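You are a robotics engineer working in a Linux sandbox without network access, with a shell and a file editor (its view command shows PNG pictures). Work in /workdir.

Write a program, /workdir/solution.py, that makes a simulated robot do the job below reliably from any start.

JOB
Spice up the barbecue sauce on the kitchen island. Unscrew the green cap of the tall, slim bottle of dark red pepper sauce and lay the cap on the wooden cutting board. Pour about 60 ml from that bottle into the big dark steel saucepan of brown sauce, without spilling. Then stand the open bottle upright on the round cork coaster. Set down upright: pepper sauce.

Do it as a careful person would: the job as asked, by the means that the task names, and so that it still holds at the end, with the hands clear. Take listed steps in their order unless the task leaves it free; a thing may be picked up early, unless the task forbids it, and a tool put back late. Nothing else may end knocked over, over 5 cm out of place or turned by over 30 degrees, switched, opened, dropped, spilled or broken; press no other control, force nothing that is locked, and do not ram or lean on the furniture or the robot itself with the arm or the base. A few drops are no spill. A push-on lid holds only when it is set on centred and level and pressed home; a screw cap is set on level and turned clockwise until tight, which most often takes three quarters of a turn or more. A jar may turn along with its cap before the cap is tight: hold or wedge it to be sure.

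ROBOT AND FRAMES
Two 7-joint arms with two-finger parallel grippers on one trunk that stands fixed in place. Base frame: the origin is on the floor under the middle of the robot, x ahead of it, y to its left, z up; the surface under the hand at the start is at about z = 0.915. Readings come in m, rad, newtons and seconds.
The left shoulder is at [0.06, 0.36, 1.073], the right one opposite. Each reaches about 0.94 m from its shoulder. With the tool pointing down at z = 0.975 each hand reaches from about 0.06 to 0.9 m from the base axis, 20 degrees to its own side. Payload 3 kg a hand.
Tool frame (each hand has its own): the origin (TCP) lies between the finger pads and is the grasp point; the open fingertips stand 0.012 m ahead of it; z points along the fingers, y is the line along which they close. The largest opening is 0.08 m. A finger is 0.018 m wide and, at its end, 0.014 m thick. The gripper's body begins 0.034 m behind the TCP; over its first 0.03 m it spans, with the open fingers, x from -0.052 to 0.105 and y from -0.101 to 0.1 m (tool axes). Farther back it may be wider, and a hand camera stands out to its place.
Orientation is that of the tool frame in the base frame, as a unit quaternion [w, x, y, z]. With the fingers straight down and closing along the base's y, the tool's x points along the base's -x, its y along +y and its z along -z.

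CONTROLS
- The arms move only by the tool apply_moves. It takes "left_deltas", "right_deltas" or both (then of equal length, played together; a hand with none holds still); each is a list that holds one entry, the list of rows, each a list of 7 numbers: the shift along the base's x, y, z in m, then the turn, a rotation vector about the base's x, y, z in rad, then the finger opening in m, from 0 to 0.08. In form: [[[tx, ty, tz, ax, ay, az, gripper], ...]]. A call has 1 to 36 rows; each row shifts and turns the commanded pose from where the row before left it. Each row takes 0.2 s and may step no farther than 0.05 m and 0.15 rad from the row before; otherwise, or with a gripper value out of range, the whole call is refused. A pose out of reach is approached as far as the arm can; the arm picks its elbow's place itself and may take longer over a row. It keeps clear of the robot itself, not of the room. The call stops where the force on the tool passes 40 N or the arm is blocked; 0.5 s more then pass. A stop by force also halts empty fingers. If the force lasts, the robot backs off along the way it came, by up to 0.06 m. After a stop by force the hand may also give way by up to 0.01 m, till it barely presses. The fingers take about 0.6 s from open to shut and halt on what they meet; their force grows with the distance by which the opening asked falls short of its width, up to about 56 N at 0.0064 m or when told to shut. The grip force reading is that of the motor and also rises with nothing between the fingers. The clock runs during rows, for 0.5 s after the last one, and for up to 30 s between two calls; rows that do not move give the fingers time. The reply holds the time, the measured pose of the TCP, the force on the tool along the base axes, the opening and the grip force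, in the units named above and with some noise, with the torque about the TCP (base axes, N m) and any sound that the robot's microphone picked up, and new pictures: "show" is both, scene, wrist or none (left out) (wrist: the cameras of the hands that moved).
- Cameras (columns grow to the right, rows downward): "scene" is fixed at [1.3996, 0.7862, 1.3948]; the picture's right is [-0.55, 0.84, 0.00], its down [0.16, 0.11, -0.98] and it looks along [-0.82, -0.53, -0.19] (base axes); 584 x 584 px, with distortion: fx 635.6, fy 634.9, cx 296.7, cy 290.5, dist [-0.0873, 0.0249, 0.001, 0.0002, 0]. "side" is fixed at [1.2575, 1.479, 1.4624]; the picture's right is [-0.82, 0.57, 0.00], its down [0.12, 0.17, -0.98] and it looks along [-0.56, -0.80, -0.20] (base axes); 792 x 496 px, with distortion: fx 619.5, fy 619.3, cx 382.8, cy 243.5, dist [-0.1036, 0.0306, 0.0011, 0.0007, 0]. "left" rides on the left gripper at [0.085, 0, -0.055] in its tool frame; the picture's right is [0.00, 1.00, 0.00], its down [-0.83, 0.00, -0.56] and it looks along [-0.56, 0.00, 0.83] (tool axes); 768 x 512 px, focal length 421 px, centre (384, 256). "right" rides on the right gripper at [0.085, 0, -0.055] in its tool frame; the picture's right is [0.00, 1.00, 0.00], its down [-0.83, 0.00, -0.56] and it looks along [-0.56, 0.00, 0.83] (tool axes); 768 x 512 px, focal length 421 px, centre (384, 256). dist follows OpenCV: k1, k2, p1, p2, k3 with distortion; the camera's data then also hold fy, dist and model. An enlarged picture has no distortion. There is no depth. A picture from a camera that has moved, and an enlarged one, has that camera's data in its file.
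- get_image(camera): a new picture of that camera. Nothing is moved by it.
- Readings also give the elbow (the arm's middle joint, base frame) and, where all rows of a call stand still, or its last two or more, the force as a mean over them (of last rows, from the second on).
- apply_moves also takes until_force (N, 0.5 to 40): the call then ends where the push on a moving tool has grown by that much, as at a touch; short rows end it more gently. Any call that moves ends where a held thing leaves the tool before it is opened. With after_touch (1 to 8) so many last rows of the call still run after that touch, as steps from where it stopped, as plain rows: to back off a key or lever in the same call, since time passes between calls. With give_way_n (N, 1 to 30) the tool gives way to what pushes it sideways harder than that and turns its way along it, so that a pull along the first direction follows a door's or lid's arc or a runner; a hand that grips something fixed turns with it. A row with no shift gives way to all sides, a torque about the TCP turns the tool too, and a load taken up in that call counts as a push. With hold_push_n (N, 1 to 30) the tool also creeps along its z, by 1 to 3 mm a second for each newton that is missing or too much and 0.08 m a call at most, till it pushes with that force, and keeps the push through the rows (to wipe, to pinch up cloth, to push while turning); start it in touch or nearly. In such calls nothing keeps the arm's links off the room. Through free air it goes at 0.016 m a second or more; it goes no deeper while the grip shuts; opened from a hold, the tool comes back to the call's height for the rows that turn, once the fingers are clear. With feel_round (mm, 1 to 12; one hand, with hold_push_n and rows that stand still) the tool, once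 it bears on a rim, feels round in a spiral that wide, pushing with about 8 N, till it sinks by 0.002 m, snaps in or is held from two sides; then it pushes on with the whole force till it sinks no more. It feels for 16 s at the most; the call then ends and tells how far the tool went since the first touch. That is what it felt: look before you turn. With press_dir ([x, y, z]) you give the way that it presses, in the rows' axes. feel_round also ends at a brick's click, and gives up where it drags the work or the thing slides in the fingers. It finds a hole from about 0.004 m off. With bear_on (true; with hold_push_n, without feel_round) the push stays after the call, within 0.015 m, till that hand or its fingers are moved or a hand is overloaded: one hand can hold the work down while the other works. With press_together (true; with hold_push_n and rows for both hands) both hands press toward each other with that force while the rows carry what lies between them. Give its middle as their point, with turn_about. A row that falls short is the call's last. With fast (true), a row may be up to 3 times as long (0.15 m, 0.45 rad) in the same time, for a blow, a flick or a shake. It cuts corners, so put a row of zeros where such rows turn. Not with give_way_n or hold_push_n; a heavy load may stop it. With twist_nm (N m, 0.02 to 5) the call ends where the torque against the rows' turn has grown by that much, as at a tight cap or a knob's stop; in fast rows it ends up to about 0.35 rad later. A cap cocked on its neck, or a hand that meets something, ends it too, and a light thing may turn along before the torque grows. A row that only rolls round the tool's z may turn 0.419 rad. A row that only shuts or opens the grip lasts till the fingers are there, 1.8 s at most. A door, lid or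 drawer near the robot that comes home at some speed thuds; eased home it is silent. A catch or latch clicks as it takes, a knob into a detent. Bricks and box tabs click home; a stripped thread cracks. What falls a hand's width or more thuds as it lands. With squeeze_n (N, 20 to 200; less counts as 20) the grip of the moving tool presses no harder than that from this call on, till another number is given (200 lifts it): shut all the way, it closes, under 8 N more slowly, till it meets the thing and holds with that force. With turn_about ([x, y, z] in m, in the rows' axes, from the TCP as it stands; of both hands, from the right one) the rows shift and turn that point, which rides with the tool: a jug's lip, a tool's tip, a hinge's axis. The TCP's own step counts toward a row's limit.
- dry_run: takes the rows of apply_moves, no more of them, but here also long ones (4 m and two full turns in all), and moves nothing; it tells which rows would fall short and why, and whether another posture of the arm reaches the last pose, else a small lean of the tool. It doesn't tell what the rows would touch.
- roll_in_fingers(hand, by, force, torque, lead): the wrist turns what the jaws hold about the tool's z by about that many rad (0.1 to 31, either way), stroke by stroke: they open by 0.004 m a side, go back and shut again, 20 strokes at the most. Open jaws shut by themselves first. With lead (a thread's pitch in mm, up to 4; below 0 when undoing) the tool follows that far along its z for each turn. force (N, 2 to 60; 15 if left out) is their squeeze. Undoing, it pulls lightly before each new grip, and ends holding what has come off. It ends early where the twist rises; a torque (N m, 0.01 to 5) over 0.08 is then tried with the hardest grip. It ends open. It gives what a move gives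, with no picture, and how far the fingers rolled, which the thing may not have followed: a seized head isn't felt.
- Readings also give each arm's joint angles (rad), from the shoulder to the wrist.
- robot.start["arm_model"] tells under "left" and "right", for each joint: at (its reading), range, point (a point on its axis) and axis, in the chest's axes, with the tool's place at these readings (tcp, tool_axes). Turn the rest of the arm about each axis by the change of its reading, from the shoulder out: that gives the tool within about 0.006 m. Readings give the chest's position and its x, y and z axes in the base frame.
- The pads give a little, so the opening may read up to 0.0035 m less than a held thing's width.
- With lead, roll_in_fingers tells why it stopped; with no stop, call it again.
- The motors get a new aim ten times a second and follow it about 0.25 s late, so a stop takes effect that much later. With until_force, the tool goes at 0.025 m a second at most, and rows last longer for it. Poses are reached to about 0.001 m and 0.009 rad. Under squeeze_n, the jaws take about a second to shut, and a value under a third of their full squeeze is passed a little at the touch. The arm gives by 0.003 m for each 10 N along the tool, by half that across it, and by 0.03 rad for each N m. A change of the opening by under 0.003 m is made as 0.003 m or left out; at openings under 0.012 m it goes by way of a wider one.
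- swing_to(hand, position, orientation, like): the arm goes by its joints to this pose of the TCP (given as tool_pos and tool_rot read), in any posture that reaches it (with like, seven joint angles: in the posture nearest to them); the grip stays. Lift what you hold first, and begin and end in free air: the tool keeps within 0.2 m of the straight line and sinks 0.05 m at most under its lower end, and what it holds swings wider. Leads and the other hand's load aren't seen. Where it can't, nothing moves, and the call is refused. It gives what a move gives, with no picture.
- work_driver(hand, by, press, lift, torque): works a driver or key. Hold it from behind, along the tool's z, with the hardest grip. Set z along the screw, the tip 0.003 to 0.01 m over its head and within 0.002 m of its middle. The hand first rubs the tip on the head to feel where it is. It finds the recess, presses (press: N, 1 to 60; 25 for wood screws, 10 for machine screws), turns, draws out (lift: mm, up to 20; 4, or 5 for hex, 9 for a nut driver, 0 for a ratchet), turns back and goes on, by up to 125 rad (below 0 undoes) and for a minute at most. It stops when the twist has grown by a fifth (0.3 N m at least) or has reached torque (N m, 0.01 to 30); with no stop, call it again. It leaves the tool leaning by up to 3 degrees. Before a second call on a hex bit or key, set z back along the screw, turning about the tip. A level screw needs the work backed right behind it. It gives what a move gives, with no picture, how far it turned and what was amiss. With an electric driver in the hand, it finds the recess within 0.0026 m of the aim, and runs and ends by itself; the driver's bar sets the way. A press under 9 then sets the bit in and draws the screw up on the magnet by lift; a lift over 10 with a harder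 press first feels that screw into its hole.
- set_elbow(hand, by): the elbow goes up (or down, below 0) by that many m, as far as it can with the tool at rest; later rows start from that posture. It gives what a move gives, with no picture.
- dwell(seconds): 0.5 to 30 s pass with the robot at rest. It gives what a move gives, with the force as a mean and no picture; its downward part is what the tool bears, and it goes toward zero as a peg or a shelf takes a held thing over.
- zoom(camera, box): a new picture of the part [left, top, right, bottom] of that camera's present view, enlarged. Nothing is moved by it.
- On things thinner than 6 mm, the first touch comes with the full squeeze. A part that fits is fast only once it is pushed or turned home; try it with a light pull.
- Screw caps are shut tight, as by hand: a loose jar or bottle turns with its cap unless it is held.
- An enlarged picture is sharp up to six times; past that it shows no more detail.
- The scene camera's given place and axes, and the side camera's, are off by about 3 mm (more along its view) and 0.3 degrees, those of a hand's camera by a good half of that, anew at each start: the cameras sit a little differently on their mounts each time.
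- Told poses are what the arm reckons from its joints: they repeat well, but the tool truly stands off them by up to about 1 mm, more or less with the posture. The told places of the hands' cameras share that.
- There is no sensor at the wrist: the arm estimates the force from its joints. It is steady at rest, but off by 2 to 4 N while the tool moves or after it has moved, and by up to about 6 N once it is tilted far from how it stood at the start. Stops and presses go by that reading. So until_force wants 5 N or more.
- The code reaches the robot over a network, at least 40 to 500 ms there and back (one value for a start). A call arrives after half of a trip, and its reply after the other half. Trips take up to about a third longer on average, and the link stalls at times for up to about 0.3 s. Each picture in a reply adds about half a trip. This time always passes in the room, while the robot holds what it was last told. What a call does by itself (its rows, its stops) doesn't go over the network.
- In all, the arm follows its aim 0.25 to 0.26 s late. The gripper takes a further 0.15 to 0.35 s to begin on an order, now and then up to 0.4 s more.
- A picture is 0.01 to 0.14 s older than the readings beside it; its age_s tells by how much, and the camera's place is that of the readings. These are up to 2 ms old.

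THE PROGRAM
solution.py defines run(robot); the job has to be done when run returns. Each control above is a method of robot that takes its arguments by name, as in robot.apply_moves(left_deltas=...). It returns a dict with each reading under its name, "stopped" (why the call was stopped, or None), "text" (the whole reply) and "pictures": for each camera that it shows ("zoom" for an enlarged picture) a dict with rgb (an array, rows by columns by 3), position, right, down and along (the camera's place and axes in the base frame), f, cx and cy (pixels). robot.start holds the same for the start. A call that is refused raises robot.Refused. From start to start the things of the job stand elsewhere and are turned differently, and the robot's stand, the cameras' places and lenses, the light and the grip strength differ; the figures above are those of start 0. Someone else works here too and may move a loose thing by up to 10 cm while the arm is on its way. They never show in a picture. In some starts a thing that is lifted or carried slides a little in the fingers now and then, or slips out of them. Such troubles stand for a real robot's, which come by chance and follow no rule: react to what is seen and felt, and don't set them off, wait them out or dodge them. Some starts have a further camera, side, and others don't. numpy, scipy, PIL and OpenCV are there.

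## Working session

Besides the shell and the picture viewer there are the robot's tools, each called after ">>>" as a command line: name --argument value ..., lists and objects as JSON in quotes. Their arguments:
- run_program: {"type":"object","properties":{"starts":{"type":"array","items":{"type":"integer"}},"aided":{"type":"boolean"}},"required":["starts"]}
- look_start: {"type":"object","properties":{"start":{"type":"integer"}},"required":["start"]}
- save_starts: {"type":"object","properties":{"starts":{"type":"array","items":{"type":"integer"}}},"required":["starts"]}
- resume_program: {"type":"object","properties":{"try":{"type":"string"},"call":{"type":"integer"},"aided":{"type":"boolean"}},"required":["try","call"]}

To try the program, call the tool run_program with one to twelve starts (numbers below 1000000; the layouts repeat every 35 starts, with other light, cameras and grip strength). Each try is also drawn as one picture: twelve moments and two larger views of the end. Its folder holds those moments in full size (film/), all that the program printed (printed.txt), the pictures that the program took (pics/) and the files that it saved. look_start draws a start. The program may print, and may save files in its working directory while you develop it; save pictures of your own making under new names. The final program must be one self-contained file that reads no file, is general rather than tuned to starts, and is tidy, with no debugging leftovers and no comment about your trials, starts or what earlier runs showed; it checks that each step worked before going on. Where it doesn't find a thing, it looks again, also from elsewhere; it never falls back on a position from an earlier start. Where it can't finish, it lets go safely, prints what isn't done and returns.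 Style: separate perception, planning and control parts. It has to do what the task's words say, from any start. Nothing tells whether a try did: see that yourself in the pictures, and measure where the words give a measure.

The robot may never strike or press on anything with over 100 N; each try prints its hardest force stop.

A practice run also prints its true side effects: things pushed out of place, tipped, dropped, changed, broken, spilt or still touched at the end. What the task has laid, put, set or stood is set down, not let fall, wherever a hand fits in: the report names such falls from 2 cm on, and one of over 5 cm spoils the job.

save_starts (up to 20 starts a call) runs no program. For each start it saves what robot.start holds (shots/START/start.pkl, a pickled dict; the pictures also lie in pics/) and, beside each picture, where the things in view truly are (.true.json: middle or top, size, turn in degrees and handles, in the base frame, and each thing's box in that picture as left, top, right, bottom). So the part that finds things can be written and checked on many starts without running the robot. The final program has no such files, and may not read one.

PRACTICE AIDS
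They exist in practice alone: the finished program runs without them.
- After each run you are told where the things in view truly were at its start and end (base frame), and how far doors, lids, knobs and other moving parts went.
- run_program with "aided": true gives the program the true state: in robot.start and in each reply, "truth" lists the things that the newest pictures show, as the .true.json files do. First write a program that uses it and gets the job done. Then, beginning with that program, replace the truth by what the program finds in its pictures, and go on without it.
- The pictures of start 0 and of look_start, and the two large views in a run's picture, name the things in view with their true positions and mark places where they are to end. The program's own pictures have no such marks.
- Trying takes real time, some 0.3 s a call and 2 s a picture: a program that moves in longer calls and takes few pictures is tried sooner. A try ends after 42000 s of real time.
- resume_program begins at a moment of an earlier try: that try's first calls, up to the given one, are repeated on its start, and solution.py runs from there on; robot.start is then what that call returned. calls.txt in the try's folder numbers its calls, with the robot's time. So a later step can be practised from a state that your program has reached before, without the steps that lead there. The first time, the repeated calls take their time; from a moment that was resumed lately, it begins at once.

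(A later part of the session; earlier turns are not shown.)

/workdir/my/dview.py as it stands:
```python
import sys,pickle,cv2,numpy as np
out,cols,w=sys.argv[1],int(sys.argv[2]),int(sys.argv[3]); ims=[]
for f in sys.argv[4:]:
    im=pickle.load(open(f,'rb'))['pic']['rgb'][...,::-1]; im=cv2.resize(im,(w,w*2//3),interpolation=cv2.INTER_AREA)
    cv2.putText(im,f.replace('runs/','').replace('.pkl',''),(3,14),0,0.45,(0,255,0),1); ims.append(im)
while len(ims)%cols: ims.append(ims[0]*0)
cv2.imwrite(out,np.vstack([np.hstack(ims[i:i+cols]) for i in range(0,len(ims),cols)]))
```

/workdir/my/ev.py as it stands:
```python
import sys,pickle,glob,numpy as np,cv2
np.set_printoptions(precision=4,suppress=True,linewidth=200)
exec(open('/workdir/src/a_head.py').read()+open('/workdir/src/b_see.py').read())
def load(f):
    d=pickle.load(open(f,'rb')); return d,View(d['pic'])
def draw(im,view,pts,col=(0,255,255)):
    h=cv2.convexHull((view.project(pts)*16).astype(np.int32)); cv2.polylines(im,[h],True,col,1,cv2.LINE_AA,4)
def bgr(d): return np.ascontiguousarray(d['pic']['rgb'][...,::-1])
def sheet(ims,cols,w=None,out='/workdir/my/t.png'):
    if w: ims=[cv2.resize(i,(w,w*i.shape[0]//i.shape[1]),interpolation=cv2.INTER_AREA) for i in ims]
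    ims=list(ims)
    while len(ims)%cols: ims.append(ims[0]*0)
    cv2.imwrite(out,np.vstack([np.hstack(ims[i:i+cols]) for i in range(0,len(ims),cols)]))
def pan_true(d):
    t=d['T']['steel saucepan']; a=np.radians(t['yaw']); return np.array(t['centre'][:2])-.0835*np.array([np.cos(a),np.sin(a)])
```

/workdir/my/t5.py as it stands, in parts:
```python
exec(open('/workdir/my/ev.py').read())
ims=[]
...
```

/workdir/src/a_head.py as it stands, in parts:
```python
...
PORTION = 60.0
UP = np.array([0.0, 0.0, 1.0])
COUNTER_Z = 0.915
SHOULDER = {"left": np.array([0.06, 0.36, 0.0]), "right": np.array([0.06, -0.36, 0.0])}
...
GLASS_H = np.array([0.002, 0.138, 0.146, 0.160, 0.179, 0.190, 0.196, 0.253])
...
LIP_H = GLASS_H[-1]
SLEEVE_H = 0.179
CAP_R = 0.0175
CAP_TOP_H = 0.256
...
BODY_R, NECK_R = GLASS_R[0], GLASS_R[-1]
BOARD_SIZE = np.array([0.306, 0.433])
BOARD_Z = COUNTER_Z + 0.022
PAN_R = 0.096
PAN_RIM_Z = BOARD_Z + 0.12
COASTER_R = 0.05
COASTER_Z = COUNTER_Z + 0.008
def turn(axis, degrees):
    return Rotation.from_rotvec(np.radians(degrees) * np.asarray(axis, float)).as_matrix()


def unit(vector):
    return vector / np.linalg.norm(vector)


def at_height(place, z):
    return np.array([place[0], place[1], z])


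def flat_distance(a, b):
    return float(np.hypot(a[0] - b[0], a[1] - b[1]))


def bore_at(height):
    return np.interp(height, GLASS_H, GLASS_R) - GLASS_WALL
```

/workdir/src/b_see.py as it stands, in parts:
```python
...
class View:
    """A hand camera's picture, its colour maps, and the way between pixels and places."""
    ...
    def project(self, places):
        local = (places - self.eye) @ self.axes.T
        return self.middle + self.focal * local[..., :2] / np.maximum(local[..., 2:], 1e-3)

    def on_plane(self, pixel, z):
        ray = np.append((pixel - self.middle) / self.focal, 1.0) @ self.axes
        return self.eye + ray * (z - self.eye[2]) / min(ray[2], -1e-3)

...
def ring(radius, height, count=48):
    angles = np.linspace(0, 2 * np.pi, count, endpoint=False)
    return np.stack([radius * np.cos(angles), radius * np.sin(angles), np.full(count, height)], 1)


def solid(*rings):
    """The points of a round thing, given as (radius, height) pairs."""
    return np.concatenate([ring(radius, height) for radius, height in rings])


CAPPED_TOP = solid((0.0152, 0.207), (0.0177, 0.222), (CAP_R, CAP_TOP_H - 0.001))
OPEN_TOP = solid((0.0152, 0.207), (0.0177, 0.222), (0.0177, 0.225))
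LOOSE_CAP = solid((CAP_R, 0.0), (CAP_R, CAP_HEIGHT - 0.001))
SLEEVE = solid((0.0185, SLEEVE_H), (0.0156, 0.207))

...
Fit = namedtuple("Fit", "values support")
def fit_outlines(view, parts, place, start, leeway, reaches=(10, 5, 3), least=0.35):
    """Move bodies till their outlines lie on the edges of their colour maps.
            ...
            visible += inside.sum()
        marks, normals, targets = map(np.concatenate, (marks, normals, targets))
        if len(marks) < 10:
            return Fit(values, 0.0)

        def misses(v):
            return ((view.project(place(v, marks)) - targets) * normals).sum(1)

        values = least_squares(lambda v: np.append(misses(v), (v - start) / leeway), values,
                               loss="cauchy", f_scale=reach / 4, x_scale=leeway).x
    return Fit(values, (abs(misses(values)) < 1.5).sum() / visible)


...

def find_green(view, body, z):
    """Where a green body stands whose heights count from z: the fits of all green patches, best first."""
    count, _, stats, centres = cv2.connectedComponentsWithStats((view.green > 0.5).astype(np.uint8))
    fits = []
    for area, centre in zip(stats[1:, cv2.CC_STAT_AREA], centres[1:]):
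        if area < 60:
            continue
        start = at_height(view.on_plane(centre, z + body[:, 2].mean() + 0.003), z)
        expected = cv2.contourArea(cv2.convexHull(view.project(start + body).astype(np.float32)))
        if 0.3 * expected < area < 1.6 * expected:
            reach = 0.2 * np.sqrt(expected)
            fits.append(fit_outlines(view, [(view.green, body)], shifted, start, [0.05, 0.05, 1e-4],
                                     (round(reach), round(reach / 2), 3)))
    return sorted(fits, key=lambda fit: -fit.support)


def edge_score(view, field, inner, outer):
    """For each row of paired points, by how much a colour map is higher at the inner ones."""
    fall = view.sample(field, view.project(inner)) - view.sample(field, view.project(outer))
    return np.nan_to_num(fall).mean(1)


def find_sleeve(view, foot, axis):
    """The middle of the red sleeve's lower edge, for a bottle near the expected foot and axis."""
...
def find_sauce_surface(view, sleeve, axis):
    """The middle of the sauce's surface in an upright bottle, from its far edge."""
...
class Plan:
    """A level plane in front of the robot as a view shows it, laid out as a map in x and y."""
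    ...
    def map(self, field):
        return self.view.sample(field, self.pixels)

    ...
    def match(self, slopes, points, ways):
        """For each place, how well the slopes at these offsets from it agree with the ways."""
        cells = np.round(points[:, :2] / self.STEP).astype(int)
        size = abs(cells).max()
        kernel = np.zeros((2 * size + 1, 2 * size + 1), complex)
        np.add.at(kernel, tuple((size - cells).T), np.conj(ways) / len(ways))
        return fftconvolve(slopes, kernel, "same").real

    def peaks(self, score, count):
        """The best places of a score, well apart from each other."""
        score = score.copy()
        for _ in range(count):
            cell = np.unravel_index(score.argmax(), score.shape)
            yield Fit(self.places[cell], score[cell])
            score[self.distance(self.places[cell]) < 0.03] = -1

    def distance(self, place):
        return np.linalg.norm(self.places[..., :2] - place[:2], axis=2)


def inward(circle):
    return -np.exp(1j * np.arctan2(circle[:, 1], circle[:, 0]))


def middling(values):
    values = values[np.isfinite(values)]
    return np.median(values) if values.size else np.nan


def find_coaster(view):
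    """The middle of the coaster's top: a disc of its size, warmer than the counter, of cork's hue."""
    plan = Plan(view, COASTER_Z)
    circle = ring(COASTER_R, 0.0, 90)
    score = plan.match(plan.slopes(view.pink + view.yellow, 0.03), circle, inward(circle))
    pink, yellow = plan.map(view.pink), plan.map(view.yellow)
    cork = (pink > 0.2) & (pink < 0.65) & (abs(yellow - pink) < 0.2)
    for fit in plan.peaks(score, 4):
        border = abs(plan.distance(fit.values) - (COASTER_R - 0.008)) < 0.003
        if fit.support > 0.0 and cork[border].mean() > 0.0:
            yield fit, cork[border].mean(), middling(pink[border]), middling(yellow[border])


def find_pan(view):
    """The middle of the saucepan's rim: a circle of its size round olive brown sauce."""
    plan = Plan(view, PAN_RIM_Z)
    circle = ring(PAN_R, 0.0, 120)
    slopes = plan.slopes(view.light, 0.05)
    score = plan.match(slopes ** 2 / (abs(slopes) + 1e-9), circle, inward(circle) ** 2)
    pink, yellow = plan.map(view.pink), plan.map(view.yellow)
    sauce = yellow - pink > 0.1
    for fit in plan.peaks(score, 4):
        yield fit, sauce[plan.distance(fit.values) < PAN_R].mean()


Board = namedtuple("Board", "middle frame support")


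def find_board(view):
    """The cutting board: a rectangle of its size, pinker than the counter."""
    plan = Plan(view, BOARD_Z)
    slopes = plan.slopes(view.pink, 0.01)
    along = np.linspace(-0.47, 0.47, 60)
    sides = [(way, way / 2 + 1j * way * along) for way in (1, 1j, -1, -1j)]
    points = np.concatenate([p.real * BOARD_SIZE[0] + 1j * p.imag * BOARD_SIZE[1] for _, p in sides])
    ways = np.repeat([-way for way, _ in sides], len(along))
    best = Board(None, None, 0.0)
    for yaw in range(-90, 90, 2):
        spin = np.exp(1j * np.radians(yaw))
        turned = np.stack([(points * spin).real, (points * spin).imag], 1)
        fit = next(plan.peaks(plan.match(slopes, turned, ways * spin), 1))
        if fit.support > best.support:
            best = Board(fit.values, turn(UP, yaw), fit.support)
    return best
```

```bash
cd /workdir && df -h . | tail -1; nproc; python - <<'E'
s=open('src/b_see.py').read()
# --- finders return places or None
a=s.index('def find_green'); b=s.index('def edge_score')
s=s[:a]+'''def find_green(view, body, z):
    """Where a green body stands whose heights count from z, or None."""
    _, _, stats, centres = cv2.connectedComponentsWithStats((view.green > 0.5).astype(np.uint8))
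    best = Fit(None, 0.45)
    for area, centre in zip(stats[1:, cv2.CC_STAT_AREA], centres[1:]):
        if area < 60:
            continue
        start = at_height(view.on_plane(centre, z + body[:, 2].mean() + 0.003), z)
        expected = cv2.contourArea(cv2.convexHull(view.project(start + body).astype(np.float32)))
        if 0.25 * expected < area < 1.6 * expected:
            reach = max(round(0.25 * np.sqrt(expected)), 6)
            fit = fit_outlines(view, [(view.green, body)], shifted, start, [0.05, 0.05, 1e-4],
                               (reach, reach // 2, 3))
            best = max(best, fit, key=lambda f: f.support)
    return best.values


'''+s[b:]
a=s.index('def find_coaster'); b=s.index('Board = namedtuple')
s=s[:a]+'''def find_coaster(view):
    """The middle of the coaster's top, or None: a disc of its size with the even hue of cork."""
    plan = Plan(view, COASTER_Z)
    circle = ring(COASTER_R, 0.0, 90)
    score = plan.match(plan.slopes(view.pink + view.yellow, 0.03), circle, inward(circle))
    pink, yellow = plan.map(view.pink), plan.map(view.yellow)
    best = Fit(None, 0.4)
    for peak in plan.peaks(score, 8):
        border = abs(plan.distance(peak.values) - (COASTER_R - 0.008)) < 0.003
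        hue = middling(pink[border]), middling(yellow[border])
        if not (0.2 < hue[0] < 0.55 and -0.12 < hue[1] - hue[0] < 0.14):
            continue
        cork = np.clip(1.5 - np.hypot(view.pink - hue[0], view.yellow - hue[1]) / 0.1, 0, 1)
        fit = fit_outlines(view, [(cork, COASTER)], shifted, peak.values, [0.01, 0.01, 1e-4], (6, 3))
        best = max(best, fit, key=lambda f: f.support)
    return best.values


def find_pan(view):
    """The middle of the saucepan's rim, or None: a circle of its size round olive brown sauce."""
    plan = Plan(view, PAN_RIM_Z)
    circle = ring(PAN_R, 0.0, 120)
    slopes = plan.slopes(view.light, 0.05)
    score = plan.match(slopes ** 2 / (abs(slopes) + 1e-9), circle, inward(circle) ** 2)
    sauce = plan.map(view.yellow - view.pink) > 0.1
    for fit in plan.peaks(score, 3):
        if fit.support > 0.42 and sauce[plan.distance(fit.values) < PAN_R].mean() > 0.25:
            return fit.values
    return None


'''+s[b:]
a=s.index('def find_board')
s=s[:a]+'''def find_board(view, before=None):
    """The cutting board, or None: a rectangle of its size, pinker than the counter.

    Where it was seen before, it is sought only as far from there as someone might have moved it.
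    """
    plan = Plan(view, BOARD_Z)
    slopes = plan.slopes(view.pink, 0.01)
    ways = np.repeat([1, 1j, -1, -1j], 60)
    edge = ways * (0.5 + 1j * np.tile(np.linspace(-0.47, 0.47, 60), 4))
    edge = edge.real * BOARD_SIZE[0] + 1j * edge.imag * BOARD_SIZE[1]
    yaws = np.arange(-90, 90, 2) if before is None else before.yaw + np.arange(-10, 11, 2)
    allowed = 1 if before is None else plan.distance(before.middle) < 0.11
    best = Board(None, 0.0, 0.28)
    for yaw in yaws:
        spin = np.exp(1j * np.radians(yaw))
        points = np.stack([(edge * spin).real, (edge * spin).imag], 1)
        fit = next(plan.peaks(plan.match(slopes, points, -ways * spin) * allowed, 1))
        best = max(best, Board(fit.values, yaw, fit.support), key=lambda b: b.support)
    return None if best.middle is None else best


def map_bare_board(view, board):
    """The board's plane: its places, and how far each is from the board's edge and the things on it."""
    plan = Plan(view, BOARD_Z)
    local = (plan.places - board.middle) @ turn(UP, board.yaw)
    bare = (abs(local[..., :2]) < BOARD_SIZE / 2).all(2)
    maps = [(plan.map(field), leeway) for field, leeway in
            ((view.light, 0.8), (view.yellow, 0.1), (view.pink, 0.09))]
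    lit = bare & (maps[0][0] > middling(maps[0][0][bare]) - 0.2)
    for values, leeway in maps:
        bare &= abs(cv2.GaussianBlur(values, (0, 0), 0.7) - middling(values[lit])) < leeway
    room = cv2.distanceTransform(bare.astype(np.uint8), cv2.DIST_L2, 5) * Plan.STEP
    return plan.places[bare], room[bare]
'''
s=s.replace('"middle frame support"','"middle yaw support"')
s=s.replace("SLEEVE = solid(","COASTER = solid((COASTER_R, 0.0), (COASTER_R, -0.004))\nSLEEVE = solid(")
open('src/b_see.py','w').write(s)
E
cat > src/c_plan.py <<'E'


# ======================================================================================
# Planning
# ======================================================================================

Pose = namedtuple("Pose", "place axes")

ROW_SECONDS = 0.2
CAMERA_IN_TOOL = np.array([0.085, 0.0, -0.055])
CAMERA_LEAN = 34.0
TRAVEL_Z = 1.40
HANDOVER = np.array([0.38, -0.05, TRAVEL_Z])
HANDOVER_HEADING = -110.0
CAP_GRIP_H = 0.240
BODY_GRIP_H = 0.104
NECK_GRIP_H = 0.239


def pointing_down(yaw=0.0, pitch=0.0):
    """Tool axes with the fingers down and the camera facing the yaw; pitch tips its view downward."""
    return turn(UP, yaw) @ turn([0, 1, 0], 180 + pitch)


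def pointing_level(heading, roll=0.0):
    """Tool axes with the fingers level along the heading and, before the roll, the camera on top."""
    return turn(UP, heading) @ turn([0, 1, 0], 90) @ turn(UP, 180 + roll)


def bearing(origin, target):
    return float(np.degrees(np.arctan2(target[1] - origin[1], target[0] - origin[0])))


def within_reach(side, place, reach):
    """The place, drawn in toward the shoulder till it lies no farther out than the reach."""
    share = min(1.0, reach / flat_distance(SHOULDER[side], place))
    return at_height(SHOULDER[side] + share * (place - SHOULDER[side]), place[2])


def survey_poses(side):
    """Poses high over the counter from which a hand's camera covers its side of the island."""
    places = {"right": [(0.33, -0.12), (0.42, -0.30), (0.30, -0.36), (0.42, -0.02)],
              "left": [(0.40, 0.28), (0.50, 0.36), (0.33, 0.45), (0.45, 0.20)]}[side]
    return [Pose(at_height(place, TRAVEL_Z), pointing_down(0, 20)) for place in places]


def view_pose(side, target, yaw, z=TRAVEL_Z, reach=0.5):
    """A pose as nearly over the target as the arm reaches, with the target clear of the fingers."""
    place = within_reach(side, at_height(target, z), reach)
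    pitch = 0.0
    for _ in range(3):
        sight = (target - place - pointing_down(yaw, pitch) @ CAMERA_IN_TOOL) @ turn(UP, yaw)
        pitch = np.clip(CAMERA_LEAN - 6 - np.degrees(np.arctan2(sight[0], -sight[2])), -25, 22)
    return Pose(place, pointing_down(yaw, pitch))


def view_poses(side, target, yaw, **limits):
    """The best pose to see a target from, and others beside it."""
    across = turn(UP, yaw)[:, 1]
    poses = [view_pose(side, target, yaw, **limits)]
    for sideways, back in ((-0.08, 0.0), (0.06, 0.05), (0.0, 0.12)):
        shift = sideways * across - back * turn(UP, yaw)[:, 0]
        poses.append(Pose(poses[0].place + shift, poses[0].axes))
    return poses


def rows_between(start, end, opening, pace, spin):
    shift = end.place - start.place
    rotation = Rotation.from_matrix(end.axes @ start.axes.T).as_rotvec()
    count = int(np.ceil(max(np.linalg.norm(shift) / pace, np.degrees(np.linalg.norm(rotation)) / spin, 1)))
    return [[*(shift / count).tolist(), *(rotation / count).tolist(), opening]] * count


def choose_cap_spot(places, room, pan):
    """A bare place on the board with room for the fingers, away from the pan and near the right arm."""
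    from_pan = np.linalg.norm((places - pan)[:, :2], axis=1)
    from_arm = np.linalg.norm((places - SHOULDER["right"])[:, :2], axis=1)
    merit = 4 * np.minimum(room, 0.036) + 2 * np.minimum(from_pan, 0.2) - 0.3 * from_arm
    usable = (room > CAP_R + 0.006) & (from_pan > 0.16)
    return places[np.where(usable, merit, -np.inf).argmax()] if usable.any() else None


def cap_laying_axes(spot, pan):
    """The hand broadside to the pan, leaning back as far as the arm needs to reach the spot."""
    outward = bearing(SHOULDER["right"], spot)
    yaw = np.clip(bearing(spot, pan), outward - 30, outward + 30)
    lean = np.degrees(max(0.0, flat_distance(SHOULDER["right"], spot) - 0.765) / 0.207)
    return turn(turn(UP, outward)[:, 1], -lean) @ pointing_down(yaw)


def coaster_axes(coaster):
    """The hand turned so that it passes between the tall things round the coaster."""
    return pointing_down(np.interp(flat_distance(SHOULDER["right"], coaster), [0.22, 0.3], [-55, -30]))


class PourPath:
    """Poses of the left hand that tip the bottle from beyond the pan till its lip is over the middle."""

    def __init__(self, pan, lip_from_grip):
        for self.heading in range(-75, -20, 5):
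            self.place = pan + turn(UP, self.heading)[:, 1] * (lip_from_grip + 0.016)
            wrist = self.place - 0.207 * turn(UP, self.heading)[:, 0]
            if flat_distance(SHOULDER["left"], wrist) < 0.70:
                break

    def pose(self, tilt):
        over_rim = np.interp(tilt, [0, 50, 78], [0.183, 0.133, 0.078])
        return Pose(self.place + over_rim * UP, pointing_level(self.heading, tilt))


def volume_upright(level):
    heights = np.linspace(GLASS_H[0], level, 300)
    return 1e6 * np.pi * np.mean(bore_at(heights) ** 2) * (level - GLASS_H[0])


def volume_tilted(tilt, head=0.0):
    """What the bottle holds at a tilt when the sauce stands by the head over its lip."""
    heights = np.linspace(GLASS_H[0], LIP_H, 300)
    bore, angle = bore_at(heights), np.radians(tilt)
    depth = ((LIP_H - heights) * np.cos(angle) + head) / np.sin(angle) - bore[-1]
    wet = np.clip(depth / bore, -1, 1)
    areas = bore ** 2 * (np.arcsin(wet) + wet * np.sqrt(1 - wet ** 2) + np.pi / 2)
    return 1e6 * areas.mean() * (LIP_H - GLASS_H[0])


class Flow:
    """How the thick sauce runs over the lip; the rate is corrected by each portion that is measured."""

    def __init__(self):
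        self.rate = 0.45

    @staticmethod
    def brink(volume):
        """The tilt at which the sauce reaches the lip."""
        return brentq(lambda tilt: volume_tilted(tilt) - volume, 30, 110)

    def tilts(self, volume, most):
        """The tilt in each row of one portion: over the brink, a hold, and back."""
        dry = self.brink(volume) - 4
        return [*np.linspace(dry, most, 6), *[most] * 14, *np.linspace(most, dry - 4, 5)[1:], *[dry - 4] * 5]

    @staticmethod
    def poured(volume, tilts, rate):
        left = volume
        for tilt in tilts:
            if left > volume_tilted(tilt):
                head = brentq(lambda h: volume_tilted(tilt, h) - left, 0, 0.2)
                left -= rate * (1e3 * head) ** 1.5 * ROW_SECONDS
        return volume - left

    def plan(self, volume, amount):
        """The tilts that should pour this amount."""
        brink = self.brink(volume)
        options = [self.tilts(volume, brink + over) for over in np.arange(0.5, 8.1, 0.1)]
        return min(options, key=lambda tilts: abs(self.poured(volume, tilts, self.rate) - amount))

    def learn(self, volume, tilts, amount):
        rates = self.rate * np.geomspace(0.6, 1.8, 40)
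        self.rate = min(rates, key=lambda rate: abs(self.poured(volume, tilts, rate) - amount))
E
cat > src/d_act.py <<'E'


# ======================================================================================
# Control
# ======================================================================================

OPEN = 0.08
ATTEMPTS = 5


class Stuck(Exception):
    """A step of the job can't be done."""


class Hand:
    """One arm with its gripper and camera. It keeps track of the pose that it was last told."""

    def __init__(self, robot, side, readings):
        self.robot, self.side, self.readings = robot, side, readings
        self.aim = self.pose
        self.opening = OPEN

    @property
    def pose(self):
        w, x, y, z = self.readings[f"{self.side}_tool_rot"]
        return Pose(np.array(self.readings[f"{self.side}_tool_pos"]), Rotation.from_quat([x, y, z, w]).as_matrix())

    @property
    def wrist_angle(self):
        return np.degrees(self.readings[f"{self.side}_joint angles"][6])

    def holds(self, radius):
        """Whether the shut fingers stand as far apart as a round thing of this radius is wide."""
        return self.opening == 0 and -0.005 < self.readings[f"{self.side}_width"] - 2 * radius < 0.003

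    def look(self):
        return View(self.robot.get_image(camera=self.side)["pictures"][self.side])

    def play(self, rows, **options):
        """Run rows; tell whether all of them ran."""
        for first in range(0, len(rows), 36):
            deltas = {f"{self.side}_deltas": [rows[first:first + 36]]}
            self.readings.update(self.robot.apply_moves(**deltas, **options))
            if self.readings["stopped"]:
                self.aim = self.pose
                return False
        return True

    def move(self, *poses, pace=0.03, spin=7.0, **options):
        """Go through the poses in straight lines; tell whether the hand got to the last."""
        rows = []
        for pose in poses:
            rows += rows_between(self.aim, pose, self.opening, pace, spin)
            self.aim = pose
        return self.play(rows, **options) and np.linalg.norm(self.pose.place - self.aim.place) < 0.012

    def go(self, *poses, **options):
        if not self.move(*poses, **options):
            raise Stuck(f"the {self.side} arm didn't get where it was sent ({self.readings['stopped']})")

    def at(self, z):
        """The present aim at another height."""
        return Pose(at_height(self.aim.place, z), self.aim.axes)

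    def back(self, distance):
        """The present aim, drawn back along the fingers."""
        return Pose(self.aim.place - distance * self.aim.axes[:, 2], self.aim.axes)

    def grip(self, opening):
        self.opening = opening
        self.play([[0, 0, 0, 0, 0, 0, opening]])

    def unscrew(self):
        """Turn what the fingers hold anticlockwise; tell whether it came off."""
        self.readings.update(self.robot.roll_in_fingers(hand=self.side, by=-12, force=40, torque=2, lead=-3))
        self.aim = self.pose
        return "come off" in (self.readings["stopped"] or "")

    def wait(self, seconds):
        self.readings.update(self.robot.dwell(seconds=seconds))


class Job:
    """The steps of the job, and what is known of the things between them."""

    def __init__(self, robot):
        readings = dict(robot.start)
        self.left, self.right = Hand(robot, "left", readings), Hand(robot, "right", readings)
        self.bottle = self.coaster = self.board = self.pan = None
        self.level = None
        self.poured = 0.0

    @staticmethod
    def search(hand, poses, finder, name):
        """Look from one pose after the other till the finder finds its thing."""
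        for pose in poses:
            if pose is hand.aim or hand.move(pose, pace=0.02):
                found = finder(hand.look())
                if found is not None:
                    return found
        raise Stuck(f"the {name} wasn't found")

    def survey(self):
        left, right = self.left, self.right
        self.board = self.search(left, survey_poses("left"), find_board, "cutting board")
        views = view_poses("left", self.board.middle, 0)
        self.board = self.search(left, views, find_board, "cutting board")
        self.pan = self.search(left, views + survey_poses("left"), find_pan, "saucepan")
        self.coaster = self.search(right, survey_poses("right"), find_coaster, "coaster")
        left.go(Pose(np.array([0.46, 0.28, 1.36]), pointing_down(70)),
                Pose(np.array([0.47, 0.20, 1.30]), pointing_level(HANDOVER_HEADING)))

    def lift_bottle(self):
        right = self.right

        def find(view):
            return find_green(view, CAPPED_TOP, COUNTER_Z)

        for _ in range(ATTEMPTS):
            foot = self.search(right, survey_poses("right"), find, "pepper sauce")
            for height in (0.08, 0.025, 0.025, 0.025):
                right.go(Pose(foot + (CAP_TOP_H + height) * UP, pointing_down()))
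                foot, before = find(right.look()), foot
                if foot is None or height < 0.08 and flat_distance(foot, before) < 0.003:
                    break
            if foot is not None and right.move(Pose(foot + CAP_GRIP_H * UP, pointing_down()), until_force=8):
                right.look()
                right.grip(0)
                if right.holds(CAP_R):
                    self.bottle = foot
                    right.look()
                    right.go(right.back(0.02), pace=0.005)
                    right.look()
                    if right.holds(CAP_R):
                        right.go(right.at(1.28), pace=0.02)
                        right.look()
                        if right.holds(CAP_R):
                            return
            right.grip(OPEN)
            right.go(right.at(1.28))
        raise Stuck("the bottle couldn't be picked up")

    def pass_to_left(self):
        left, right = self.left, self.right
        right.go(Pose(within_reach("right", right.at(TRAVEL_Z).place, 0.5), pointing_down()),
                 Pose(HANDOVER, pointing_down()), pace=0.02)
        right.look()
        if not right.holds(CAP_R):
            raise Stuck("the bottle slipped out of the fingers")
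        axes = pointing_level(HANDOVER_HEADING)
        foot = HANDOVER - CAP_GRIP_H * UP
        left.go(Pose(foot + (BODY_GRIP_H + 0.02) * UP - 0.06 * axes[:, 2], axes))
        view = left.look()
        sleeve = find_sleeve(view, foot, UP)
        surface = find_sauce_surface(view, sleeve.values, unit(HANDOVER - sleeve.values))
        grip = at_height(foot, sleeve.values[2] - SLEEVE_H + BODY_GRIP_H)
        left.go(Pose(grip - 0.05 * axes[:, 2], axes))
        left.go(Pose(grip - 0.002 * axes[:, 2], axes), until_force=8)
        left.grip(0)
        if not left.holds(BODY_R):
            raise Stuck("the left hand didn't get hold of the bottle")
        self.gauge()

    def gauge(self):
        """The volume in the upright bottle in the left hand; notes where its lip is in the hand."""
        left = self.left
        for _ in range(3):
            place, axes = left.pose
            view = left.look()
            sleeve = find_sleeve(view, place - BODY_GRIP_H * axes[:, 0], axes[:, 0])
            surface = find_sauce_surface(view, sleeve.values, axes[:, 0])
            if sleeve.support > 0.4 and surface.support > 0.25:
                self.sleeve_in_hand = (sleeve.values - place) @ axes
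                self.level = SLEEVE_H - np.linalg.norm(sleeve.values - surface.values)
                return volume_upright(self.level)
            left.wait(1.5)
        raise Stuck("the sauce's level couldn't be read")

    def unscrew_cap(self):
        left, right = self.left, self.right
        wound = right.wrist_angle
        if not any(right.unscrew() for _ in range(3)):
            raise Stuck("the cap didn't come off")
        right.grip(0)
        right.go(right.back(0.035), until_force=10)
        right.look()
        if not right.holds(CAP_R):
            raise Stuck("the cap isn't in the fingers")
        left.go(left.back(0.12), Pose(np.array([0.56, 0.45, 1.27]), pointing_level(-75)), pace=0.02)
        left.look()
        wound -= right.wrist_angle
        right.go(Pose(HANDOVER, turn(UP, -wound / 2) @ right.aim.axes), Pose(HANDOVER, pointing_down()))

    def lay_cap(self):
        right = self.right
        yaw = bearing(SHOULDER["right"], self.board.middle)

        def find_spot(view):
            self.board = find_board(view, self.board) or self.board
            pan = find_pan(view)
            self.pan = self.pan if pan is None else pan
            return choose_cap_spot(*map_bare_board(view, self.board), self.pan)

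        views = view_poses("right", self.board.middle, yaw, z=1.33, reach=0.54)
        spot = self.search(right, views, find_spot, "bare place on the board")
        axes = cap_laying_axes(spot, self.pan)
        right.go(Pose(spot + 0.17 * UP, axes))
        right.look()
        right.go(right.at(BOARD_Z + 0.04))
        right.move(right.at(BOARD_Z + 0.003), until_force=5)
        right.grip(0.055)
        right.go(right.at(BOARD_Z + 0.17))
        cap = find_green(right.look(), LOOSE_CAP, BOARD_Z)
        right.opening = OPEN
        right.go(views[0])
        if cap is None:
            raise Stuck("the cap wasn't seen on the board")

    def pour(self):
        left, right = self.left, self.right
        flow = Flow()
        full = self.gauge()
        path = PourPath(self.pan, self.sleeve_in_hand[0] + LIP_H - SLEEVE_H)
        left.go(path.pose(0), pace=0.02)
        left.wait(2)
        full = volume = self.gauge()
        for portion in range(6):
            views = view_poses("right", self.pan, bearing(SHOULDER["right"], self.pan), z=1.33, reach=0.5)
            self.pan = self.search(right, views, find_pan, "saucepan")
            path = PourPath(self.pan, self.sleeve_in_hand[0] + LIP_H - SLEEVE_H)
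            tilts = flow.plan(volume, (PORTION - self.poured) * (0.6 if portion == 0 else 1.0))
            left.go(*[path.pose(tilt) for tilt in (0, 25, 50, tilts[0])], pace=0.02, spin=6)
            left.go(*[path.pose(tilt) for tilt in tilts])
            left.go(*[path.pose(tilt) for tilt in (50, 25, 0)], pace=0.02, spin=6)
            left.wait(2)
            before, volume = volume, self.gauge()
            self.poured = full - volume
            print(f"poured {self.poured:.0f} ml")
            if self.poured > PORTION - 4:
                return
            flow.learn(before, tilts, before - volume)
        raise Stuck(f"only {self.poured:.0f} ml were poured")

    def pass_to_right(self):
        left, right = self.left, self.right
        right.go(Pose(HANDOVER + 0.05 * UP, pointing_down()))
        axes = pointing_level(HANDOVER_HEADING)
        grip = Pose(HANDOVER - (NECK_GRIP_H - SLEEVE_H + self.sleeve_in_hand[0]) * UP, axes)
        left.go(Pose(grip.place - 0.15 * axes[:, 2], axes), grip, pace=0.02)
        foot = find_green(right.look(), OPEN_TOP, HANDOVER[2] - NECK_GRIP_H)
        if foot is None:
            raise Stuck("the bottle's neck wasn't found")
        right.go(Pose(foot + (NECK_GRIP_H + 0.035) * UP, pointing_down()))
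        right.look()
        right.go(Pose(foot + NECK_GRIP_H * UP, pointing_down()), until_force=8)
        right.grip(0)
        if not right.holds(NECK_R):
            raise Stuck("the right hand didn't get hold of the neck")
        right.look()
        left.grip(OPEN)
        right.look()
        left.go(left.back(0.15))
        right.look()

    def stand_bottle(self):
        right = self.right
        axes = coaster_axes(self.coaster)
        over = within_reach("right", at_height(self.coaster, TRAVEL_Z) + [0, 0.06, 0], 0.5)
        right.go(Pose(over, axes), pace=0.02)
        for height in (0.03, 0.03, 0.012):
            seen = find_coaster(right.look())
            self.coaster = self.coaster if seen is None else seen
            right.go(Pose(at_height(self.coaster, min(right.aim.place[2], 1.36)), axes),
                     Pose(self.coaster + (NECK_GRIP_H + height) * UP, axes), pace=0.02)
        right.move(right.back(-0.03), until_force=5)
        right.look()
        right.grip(OPEN)
        right.go(right.at(1.28))
        find_green(right.look(), OPEN_TOP, COASTER_Z)


def run(robot):
    job = Job(robot)
    try:
        job.survey()
        job.lift_bottle()
        job.pass_to_left()
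        job.unscrew_cap()
        job.lay_cap()
        job.pour()
        job.pass_to_right()
        job.stand_bottle()
    except (Stuck, robot.Refused) as why:
        print(f"Not finished: {why}")
E
cat > my/spy.py <<'E'


# ---------------- development wrapper (not part of the final program) ----------------
import pickle, inspect, time as _time, traceback
np.set_printoptions(precision=4, suppress=True, linewidth=250, legacy='1.25')
def _log(*a):
    with open('log.txt', 'a') as f: print(*a, file=f)
def _caller():
    names = [f.function for f in inspect.stack()[2:9]]
    steps = [n for n in names if n in Job.__dict__ and n not in ('search', '__init__')]
    return '.'.join(steps[::-1]) or names[0]
class _Spy:
    def __init__(s, robot):
        s.r = robot; s.start = {k: v for k, v in robot.start.items() if k != 'truth'}; s.Refused = robot.Refused
        s.T = {}; s.st = dict(robot.start); s.n = 0; s.calls = 0; s.see(robot.start)
    def see(s, r):
        for t in r.get('truth', []):
            n = t['name']
            if n == 'lid': n = 'cap' if t['size'][2] == .03 else 'lid'
            old = s.T.get(n)
            if old and n not in ('cap', 'pepper sauce bottle') and np.abs(np.array(old['centre']) - t['centre']).max() > .003: _log('!!! MOVED', n, old['centre'], t['centre'])
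            s.T[n] = t
    def pose(s, h):
        w, x, y, z = s.st[h + '_tool_rot']; return np.array(s.st[h + '_tool_pos']), Rotation.from_quat([x, y, z, w]).as_matrix()
    def __getattr__(s, name):
        def call(**k):
            r = getattr(s.r, name)(**k); s.see(r); s.calls += 1; who = _caller()
            if name == 'get_image':
                c = k['camera']; p = dict(r['pictures'][c]); p['rgb'] = cv2.imencode('.png', p['rgb'])[1]; s.n += 1
                seen = [t['name'] for t in r.get('truth', [])]
                pickle.dump(dict(pic=p, cam=c, T=dict(s.T), seen=seen, pose={h: s.pose(h) for h in ('left', 'right')}, width={h: s.st[h + '_width'] for h in ('left', 'right')}), open(f'd_{s.n:02d}_{who}.pkl', 'wb'))
                b = s.T.get('pepper sauce bottle'); extra = ''
                if b and 'pepper sauce bottle' in seen:
                    pp, R = s.pose(c); extra = f"bottle {b['centre']} tilt {b.get('tilt')} inhand {np.round((np.array(b['centre']) - pp) @ R * 1e3)}"
                if 'cap' in s.T and 'lid' in seen: pp, R = s.pose(c); extra += f" cap {np.round((np.array(s.T['cap']['centre']) - pp) @ R * 1e3)} t{s.T['cap'].get('tilt')}"
                _log(f'   #{s.calls} pic{s.n} {c} {who}', extra)
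            else:
                s.st.update(r); st = s.st
                h = k.get('hand') or ('right' if 'right_deltas' in k else 'left')
                heard = [l for l in st['text'].split('\n') if 'sound' in l or 'heard' in l or 'micro' in l or 'rolled' in l or 'strokes' in l or 'short' in l]
                _log(f"#{s.calls} {st['time_s']:6.1f} {who} {name[:5]} {h[0]} p{st[h + '_tool_pos']} q{np.round(st[h + '_joint angles'], 2).tolist()} F{st[h + '_ft_force']} w{st[h + '_width']} g{st[h + '_finger_force']} {st['stopped'] or ''}", *heard)
            return {k: v for k, v in r.items() if k != 'truth'}
        return call
def _wrap(name, owner=None):
    f = getattr(owner, name) if owner else globals()[name]
    def g(*a, **k):
        r = f(*a, **k); _log('      ', name, '->', r if name != 'plan' else (a[1:], a[0].rate, max(r))); return r
    setattr(owner, name, g) if owner else globals().__setitem__(name, g)
for _n in [n for n in list(globals()) if n.startswith(('find_', 'choose_'))]: _wrap(_n)
_wrap('gauge', Job); _wrap('plan', Flow)
_run = run
def run(robot):
    try: _run(_Spy(robot))
    except Exception: _log(traceback.format_exc()); raise
E
cat > my/mk.sh <<'E'
#!/bin/bash
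cd /workdir; cat src/a_head.py src/b_see.py src/c_plan.py src/d_act.py > my/clean.py
if [ "$1" = final ]; then cp my/clean.py solution.py; else cat my/clean.py my/spy.py > solution.py; fi
python -c "import solution" && wc -l solution.py
E
chmod +x my/mk.sh; my/mk.sh
python - <<'E'
s=open('/workdir/my/ev.py').read()
s=s.replace("exec(open('/workdir/src/a_head.py').read()+open('/workdir/src/b_see.py').read())","exec(''.join(open(f'/workdir/src/{n}.py').read() for n in ('a_head','b_see','c_plan')))")
s=s.replace("d=pickle.load(open(f,'rb')); return","d=pickle.load(open(f,'rb'))\n    if d['pic']['rgb'].ndim<3: d['pic']['rgb']=cv2.imdecode(d['pic']['rgb'],1)\n    return")
s=s.replace("linewidth=200","linewidth=200,legacy='1.25'")
open('/workdir/my/ev.py','w').write(s)
s=open('/workdir/my/dview.py').read()
s=s.replace("im=pickle.load(open(f,'rb'))['pic']['rgb'][...,::-1];","im=pickle.load(open(f,'rb'))['pic']['rgb']; im=(cv2.imdecode(im,1) if im.ndim<3 else im)[...,::-1];")
open('/workdir/my/dview.py','w').write(s)
E
cat > my/t3.py <<'E'
exec(open('/workdir/my/ev.py').read())
F=Flow()
for V0,V1,th in((354.6,303.4,83.35),(303.4,262,85.3),(294.6,280.6,83.35),(280.6,245.5,85.3),(357.3,297.4,83.35),(297.4,250.4,85.3),(340,298,83.35),(298,256,85.3)):
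    t=list(np.linspace(77,th,5))+[th]*21; print(V0-V1,round(F.poured(V0,t,.45),1),round(F.brink(V0),1))
for f in sorted(glob.glob('runs/009*/d_*surveyR.pkl')+glob.glob('runs/009*/d_*coaster*.pkl')+glob.glob('runs/009*/d_*final.pkl')+glob.glob('runs/009*/d_*neckheld.pkl')):
    d,v=load(f); c=find_coaster(v); print(f[5:-4],None if c is None else np.round((c-d["T"]["cork coaster"]["centre"])[:2]*1e3))
for f in sorted(glob.glob('runs/009*/d_*surveyL.pkl')+glob.glob('runs/009*/d_*board.pkl')):
    d,v=load(f); t=np.array(d['T']['wooden cutting board']['centre']); b=find_board(v,Board(t,0,1)); s=choose_cap_spot(*map_bare_board(v,b),np.r_[pan_true(d),0]); print(f[5:-4],b.middle-t,b.yaw,b.support,None if s is None else s-t)
for f in sorted(glob.glob('runs/009*/d_21_neck.pkl')+glob.glob('runs/009*/d_*final.pkl')):
    d,v=load(f); t=np.array(d['T']['pepper sauce bottle']['centre'])-UP*.1265; c=find_green(v,OPEN_TOP,t[2]); print(f[5:-4],None if c is None else c-t)
E
python my/t3.py
```

```text
/dev/vda        252G  1.9G   80G   3% /
2
855 solution.py
51.200000000000045 43.0 78.4
41.39999999999998 40.9 81.4
14.0 11.8 81.8
35.10000000000002 28.9 82.3
59.900000000000034 44.7 78.2
46.99999999999997 37.7 81.7
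42 34.4 79.5
42 38.0 81.6
009_start1/d_01_surveyR [1. 1.]
009_start1/d_22_neckheld [-1.  3.]
009_start1/d_23_coasterhigh [1. 3.]
009_start1/d_24_coasterlow [-0.  2.]
009_start1/d_25_final [-0.  2.]
009_start22/d_01_surveyR [1. 0.]
009_start22/d_22_neckheld None
009_start22/d_23_coasterhigh [2. 1.]
009_start22/d_24_coasterlow [1. 1.]
009_start22/d_25_final [1. 1.]
009_start3/d_01_surveyR [-1. -0.]
009_start3/d_22_neckheld None
009_start3/d_23_coasterhigh [341.  70.]
009_start3/d_24_coasterlow [-0.  0.]
009_start3/d_25_final [-1.  0.]
009_start30/d_01_surveyR [-5.  1.]
009_start30/d_22_neckheld None
009_start30/d_23_coasterhigh [-0.  3.]
009_start30/d_24_coasterlow [-2.  1.]
009_start30/d_25_final [-1.  2.]
009_start1/d_02_surveyL [-0.011  0.     0.011] 0 0.3672660213665693 [-0.119 -0.141  0.011]Traceback (most recent call last):
  File "/workdir/my/t3.py", line 8, in <module>
    d,v=load(f); t=np.array(d['T']['wooden cutting board']['centre']); b=find_board(v,Board(t,0,1)); s=choose_cap_spot(*map_bare_board(v,b),np.r_[pan_true(d),0]); print(f[5:-4],b.middle-t,b.yaw,b.support,None if s is None else s-t)
                                                                                                                        ~~~~~~~~~~~~~~^^^^^
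  File "<string>", line 340, in map_bare_board
AttributeError: 'NoneType' object has no attribute 'middle'
```

```bash
cd /workdir && python - <<'E'
s=open('src/b_see.py').read()
s=s.replace('''        fit = fit_outlines(view, [(cork, COASTER)], shifted, peak.values, [0.01, 0.01, 1e-4], (6, 3))
        best = max(best, fit, key=lambda f: f.support)
''','''        if (plan.map(cork)[border] > 0.9).mean() > 0.5:
            fit = fit_outlines(view, [(cork, COASTER)], shifted, peak.values, [0.01, 0.01, 1e-4], (6, 3))
            best = max(best, fit, key=lambda f: f.support)
''')
open('src/b_see.py','w').write(s)
s=open('src/c_plan.py').read()
s=s.replace("self.rate = 0.45","self.rate = 0.58")
open('src/c_plan.py','w').write(s)
E
sed -i 's/b=find_board(v,Board(t,0,1));/b=find_board(v,Board(t,0,1)) or Board(t,0,0);/' my/t3.py; python my/t3.py | tail -n +9; my/mk.sh
```

```text
009_start1/d_01_surveyR [1. 1.]
009_start1/d_22_neckheld [-1.  3.]
009_start1/d_23_coasterhigh [1. 3.]
009_start1/d_24_coasterlow [-0.  2.]
009_start1/d_25_final None
009_start22/d_01_surveyR [1. 0.]
009_start22/d_22_neckheld None
009_start22/d_23_coasterhigh [2. 1.]
009_start22/d_24_coasterlow [1. 1.]
009_start22/d_25_final [1. 1.]
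009_start3/d_01_surveyR [-1. -0.]
009_start3/d_22_neckheld None
009_start3/d_23_coasterhigh None
009_start3/d_24_coasterlow [-0.  0.]
009_start3/d_25_final [-1.  0.]
009_start30/d_01_surveyR [-5.  1.]
009_start30/d_22_neckheld None
009_start30/d_23_coasterhigh [-0.  3.]
009_start30/d_24_coasterlow [-2.  1.]
009_start30/d_25_final [-1.  2.]
009_start1/d_02_surveyL [-0.011  0.     0.011] 0 0.3672660213665693 [-0.119 -0.141  0.011]
009_start1/d_13_board [0. 0. 0.] 0 0 None
009_start22/d_02_surveyL [-0.004  0.004  0.011] 0 0.5554816605292673 [-0.121 -0.14   0.011]
009_start22/d_13_board [-0.001 -0.005  0.011] 0 0.37549597499613463 [-0.118 -0.14   0.011]
009_start3/d_02_surveyL [-0.001  0.001  0.011] 0 0.5690804233002151 [-0.118 -0.14   0.011]
009_start3/d_13_board [-0.001 -0.002  0.011] 0 0.39858646494823846 [-0.118 -0.14   0.011]
009_start30/d_02_surveyL [-0.004  0.002  0.011] 0 0.49598292741383343 [-0.121 -0.139  0.011]
009_start30/d_13_board [-0.001 -0.007  0.011] 0 0.357127412508112 [-0.043 -0.19   0.011]
009_start1/d_21_neck [ 0.0044  0.0014 -0.0071]
009_start1/d_25_final [ 0.0035 -0.0001 -0.0082]
009_start22/d_21_neck [ 0.0048  0.0022 -0.0082]
009_start22/d_25_final [ 0.0046 -0.0033 -0.0108]
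009_start3/d_21_neck None
009_start3/d_25_final [ 0.003  -0.0036 -0.0101]
009_start30/d_21_neck [ 0.0035 -0.0009 -0.0099]
009_start30/d_25_final [ 0.0021 -0.0009 -0.0109]
856 solution.py
```

```bash
cd /workdir && python - <<'E'
s=open('src/b_see.py').read()
s=s.replace('''        values = least_squares(lambda v: np.append(misses(v), (v - start) / leeway), values,
                               loss="cauchy", f_scale=reach / 4, x_scale=leeway).x
''','''        def costs(v):
            return np.append(reach / 3 * np.arctan(misses(v) * 3 / reach), (v - start) / leeway)

        values = least_squares(costs, values, x_scale=leeway).x
''')
open('src/b_see.py','w').write(s)
E
cat > my/t5.py <<'E'
exec(open('/workdir/my/ev.py').read())
ims=[]
for tag in ('21_neck','25_final'):
  for s in (1,3,22,30):
    d,v=load(f'runs/009_start{s}/d_{tag}.pkl'); t=np.array(d['T']['pepper sauce bottle']['centre'])-UP*.1265
    print(d['T']['pepper sauce bottle']); c=find_green(v,OPEN_TOP,t[2]); print(None if c is None else c-t)
    c0=v.project(t+UP*.217).astype(int); w=80 if tag[0]=='2' and tag[1]=='1' else 50; k=450/(2*w)
    im=cv2.resize(np.clip(bgr(d)*1.8,0,255).astype(np.uint8)[c0[1]-w:c0[1]+w,c0[0]-w:c0[0]+w],(450,450),interpolation=cv2.INTER_CUBIC)
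    for r,h in((.0152,.207),(.0177,.222),(.0148,.253),(.0185,.179)):
        cv2.polylines(im,[(((v.project(t+ring(r,h))-c0+w+.5)*k-.5)*16).astype(np.int32)],True,(0,255,255),1,cv2.LINE_AA,4)
    ims.append(im)
sheet(ims,4)
E
python my/t5.py
```

```text
{'name': 'pepper sauce bottle', 'centre': [0.382, -0.05, 1.287], 'size': [0.058, 0.058, 0.253], 'yaw': -21.0, 'tilt': 0, 'foot_top_z': [1.16, 1.414]}
[ 0.0007  0.0013 -0.    ]
{'name': 'pepper sauce bottle', 'centre': [0.38, -0.051, 1.289], 'size': [0.058, 0.058, 0.253], 'yaw': -2.0, 'tilt': 0, 'foot_top_z': [1.162, 1.416]}
None
{'name': 'pepper sauce bottle', 'centre': [0.382, -0.05, 1.287], 'size': [0.058, 0.058, 0.253], 'yaw': 164.0, 'tilt': 0, 'foot_top_z': [1.161, 1.414]}
[ 0.0006  0.002  -0.    ]
{'name': 'pepper sauce bottle', 'centre': [0.381, -0.048, 1.287], 'size': [0.058, 0.058, 0.253], 'yaw': -92.0, 'tilt': 0, 'foot_top_z': [1.16, 1.414]}
[-0.0014 -0.0011 -0.    ]
{'name': 'pepper sauce bottle', 'centre': [0.577, -0.27, 1.049], 'size': [0.058, 0.058, 0.253], 'yaw': -50.0, 'tilt': 0, 'foot_top_z': [0.923, 1.176]}
[ 0.001   0.0011 -0.    ]
{'name': 'pepper sauce bottle', 'centre': [0.265, -0.357, 1.049], 'size': [0.058, 0.058, 0.253], 'yaw': -58.0, 'tilt': 0, 'foot_top_z': [0.923, 1.176]}
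[ 0.0009 -0.0007 -0.    ]
{'name': 'pepper sauce bottle', 'centre': [0.265, -0.251, 1.05], 'size': [0.058, 0.058, 0.253], 'yaw': 113.0, 'tilt': 0, 'foot_top_z': [0.923, 1.176]}
[ 0.0018  0.0001 -0.    ]
{'name': 'pepper sauce bottle', 'centre': [0.364, -0.355, 1.049], 'size': [0.058, 0.058, 0.253], 'yaw': -122.0, 'tilt': 0, 'foot_top_z': [0.923, 1.176]}
[-0.0013  0.0009 -0.    ]
```

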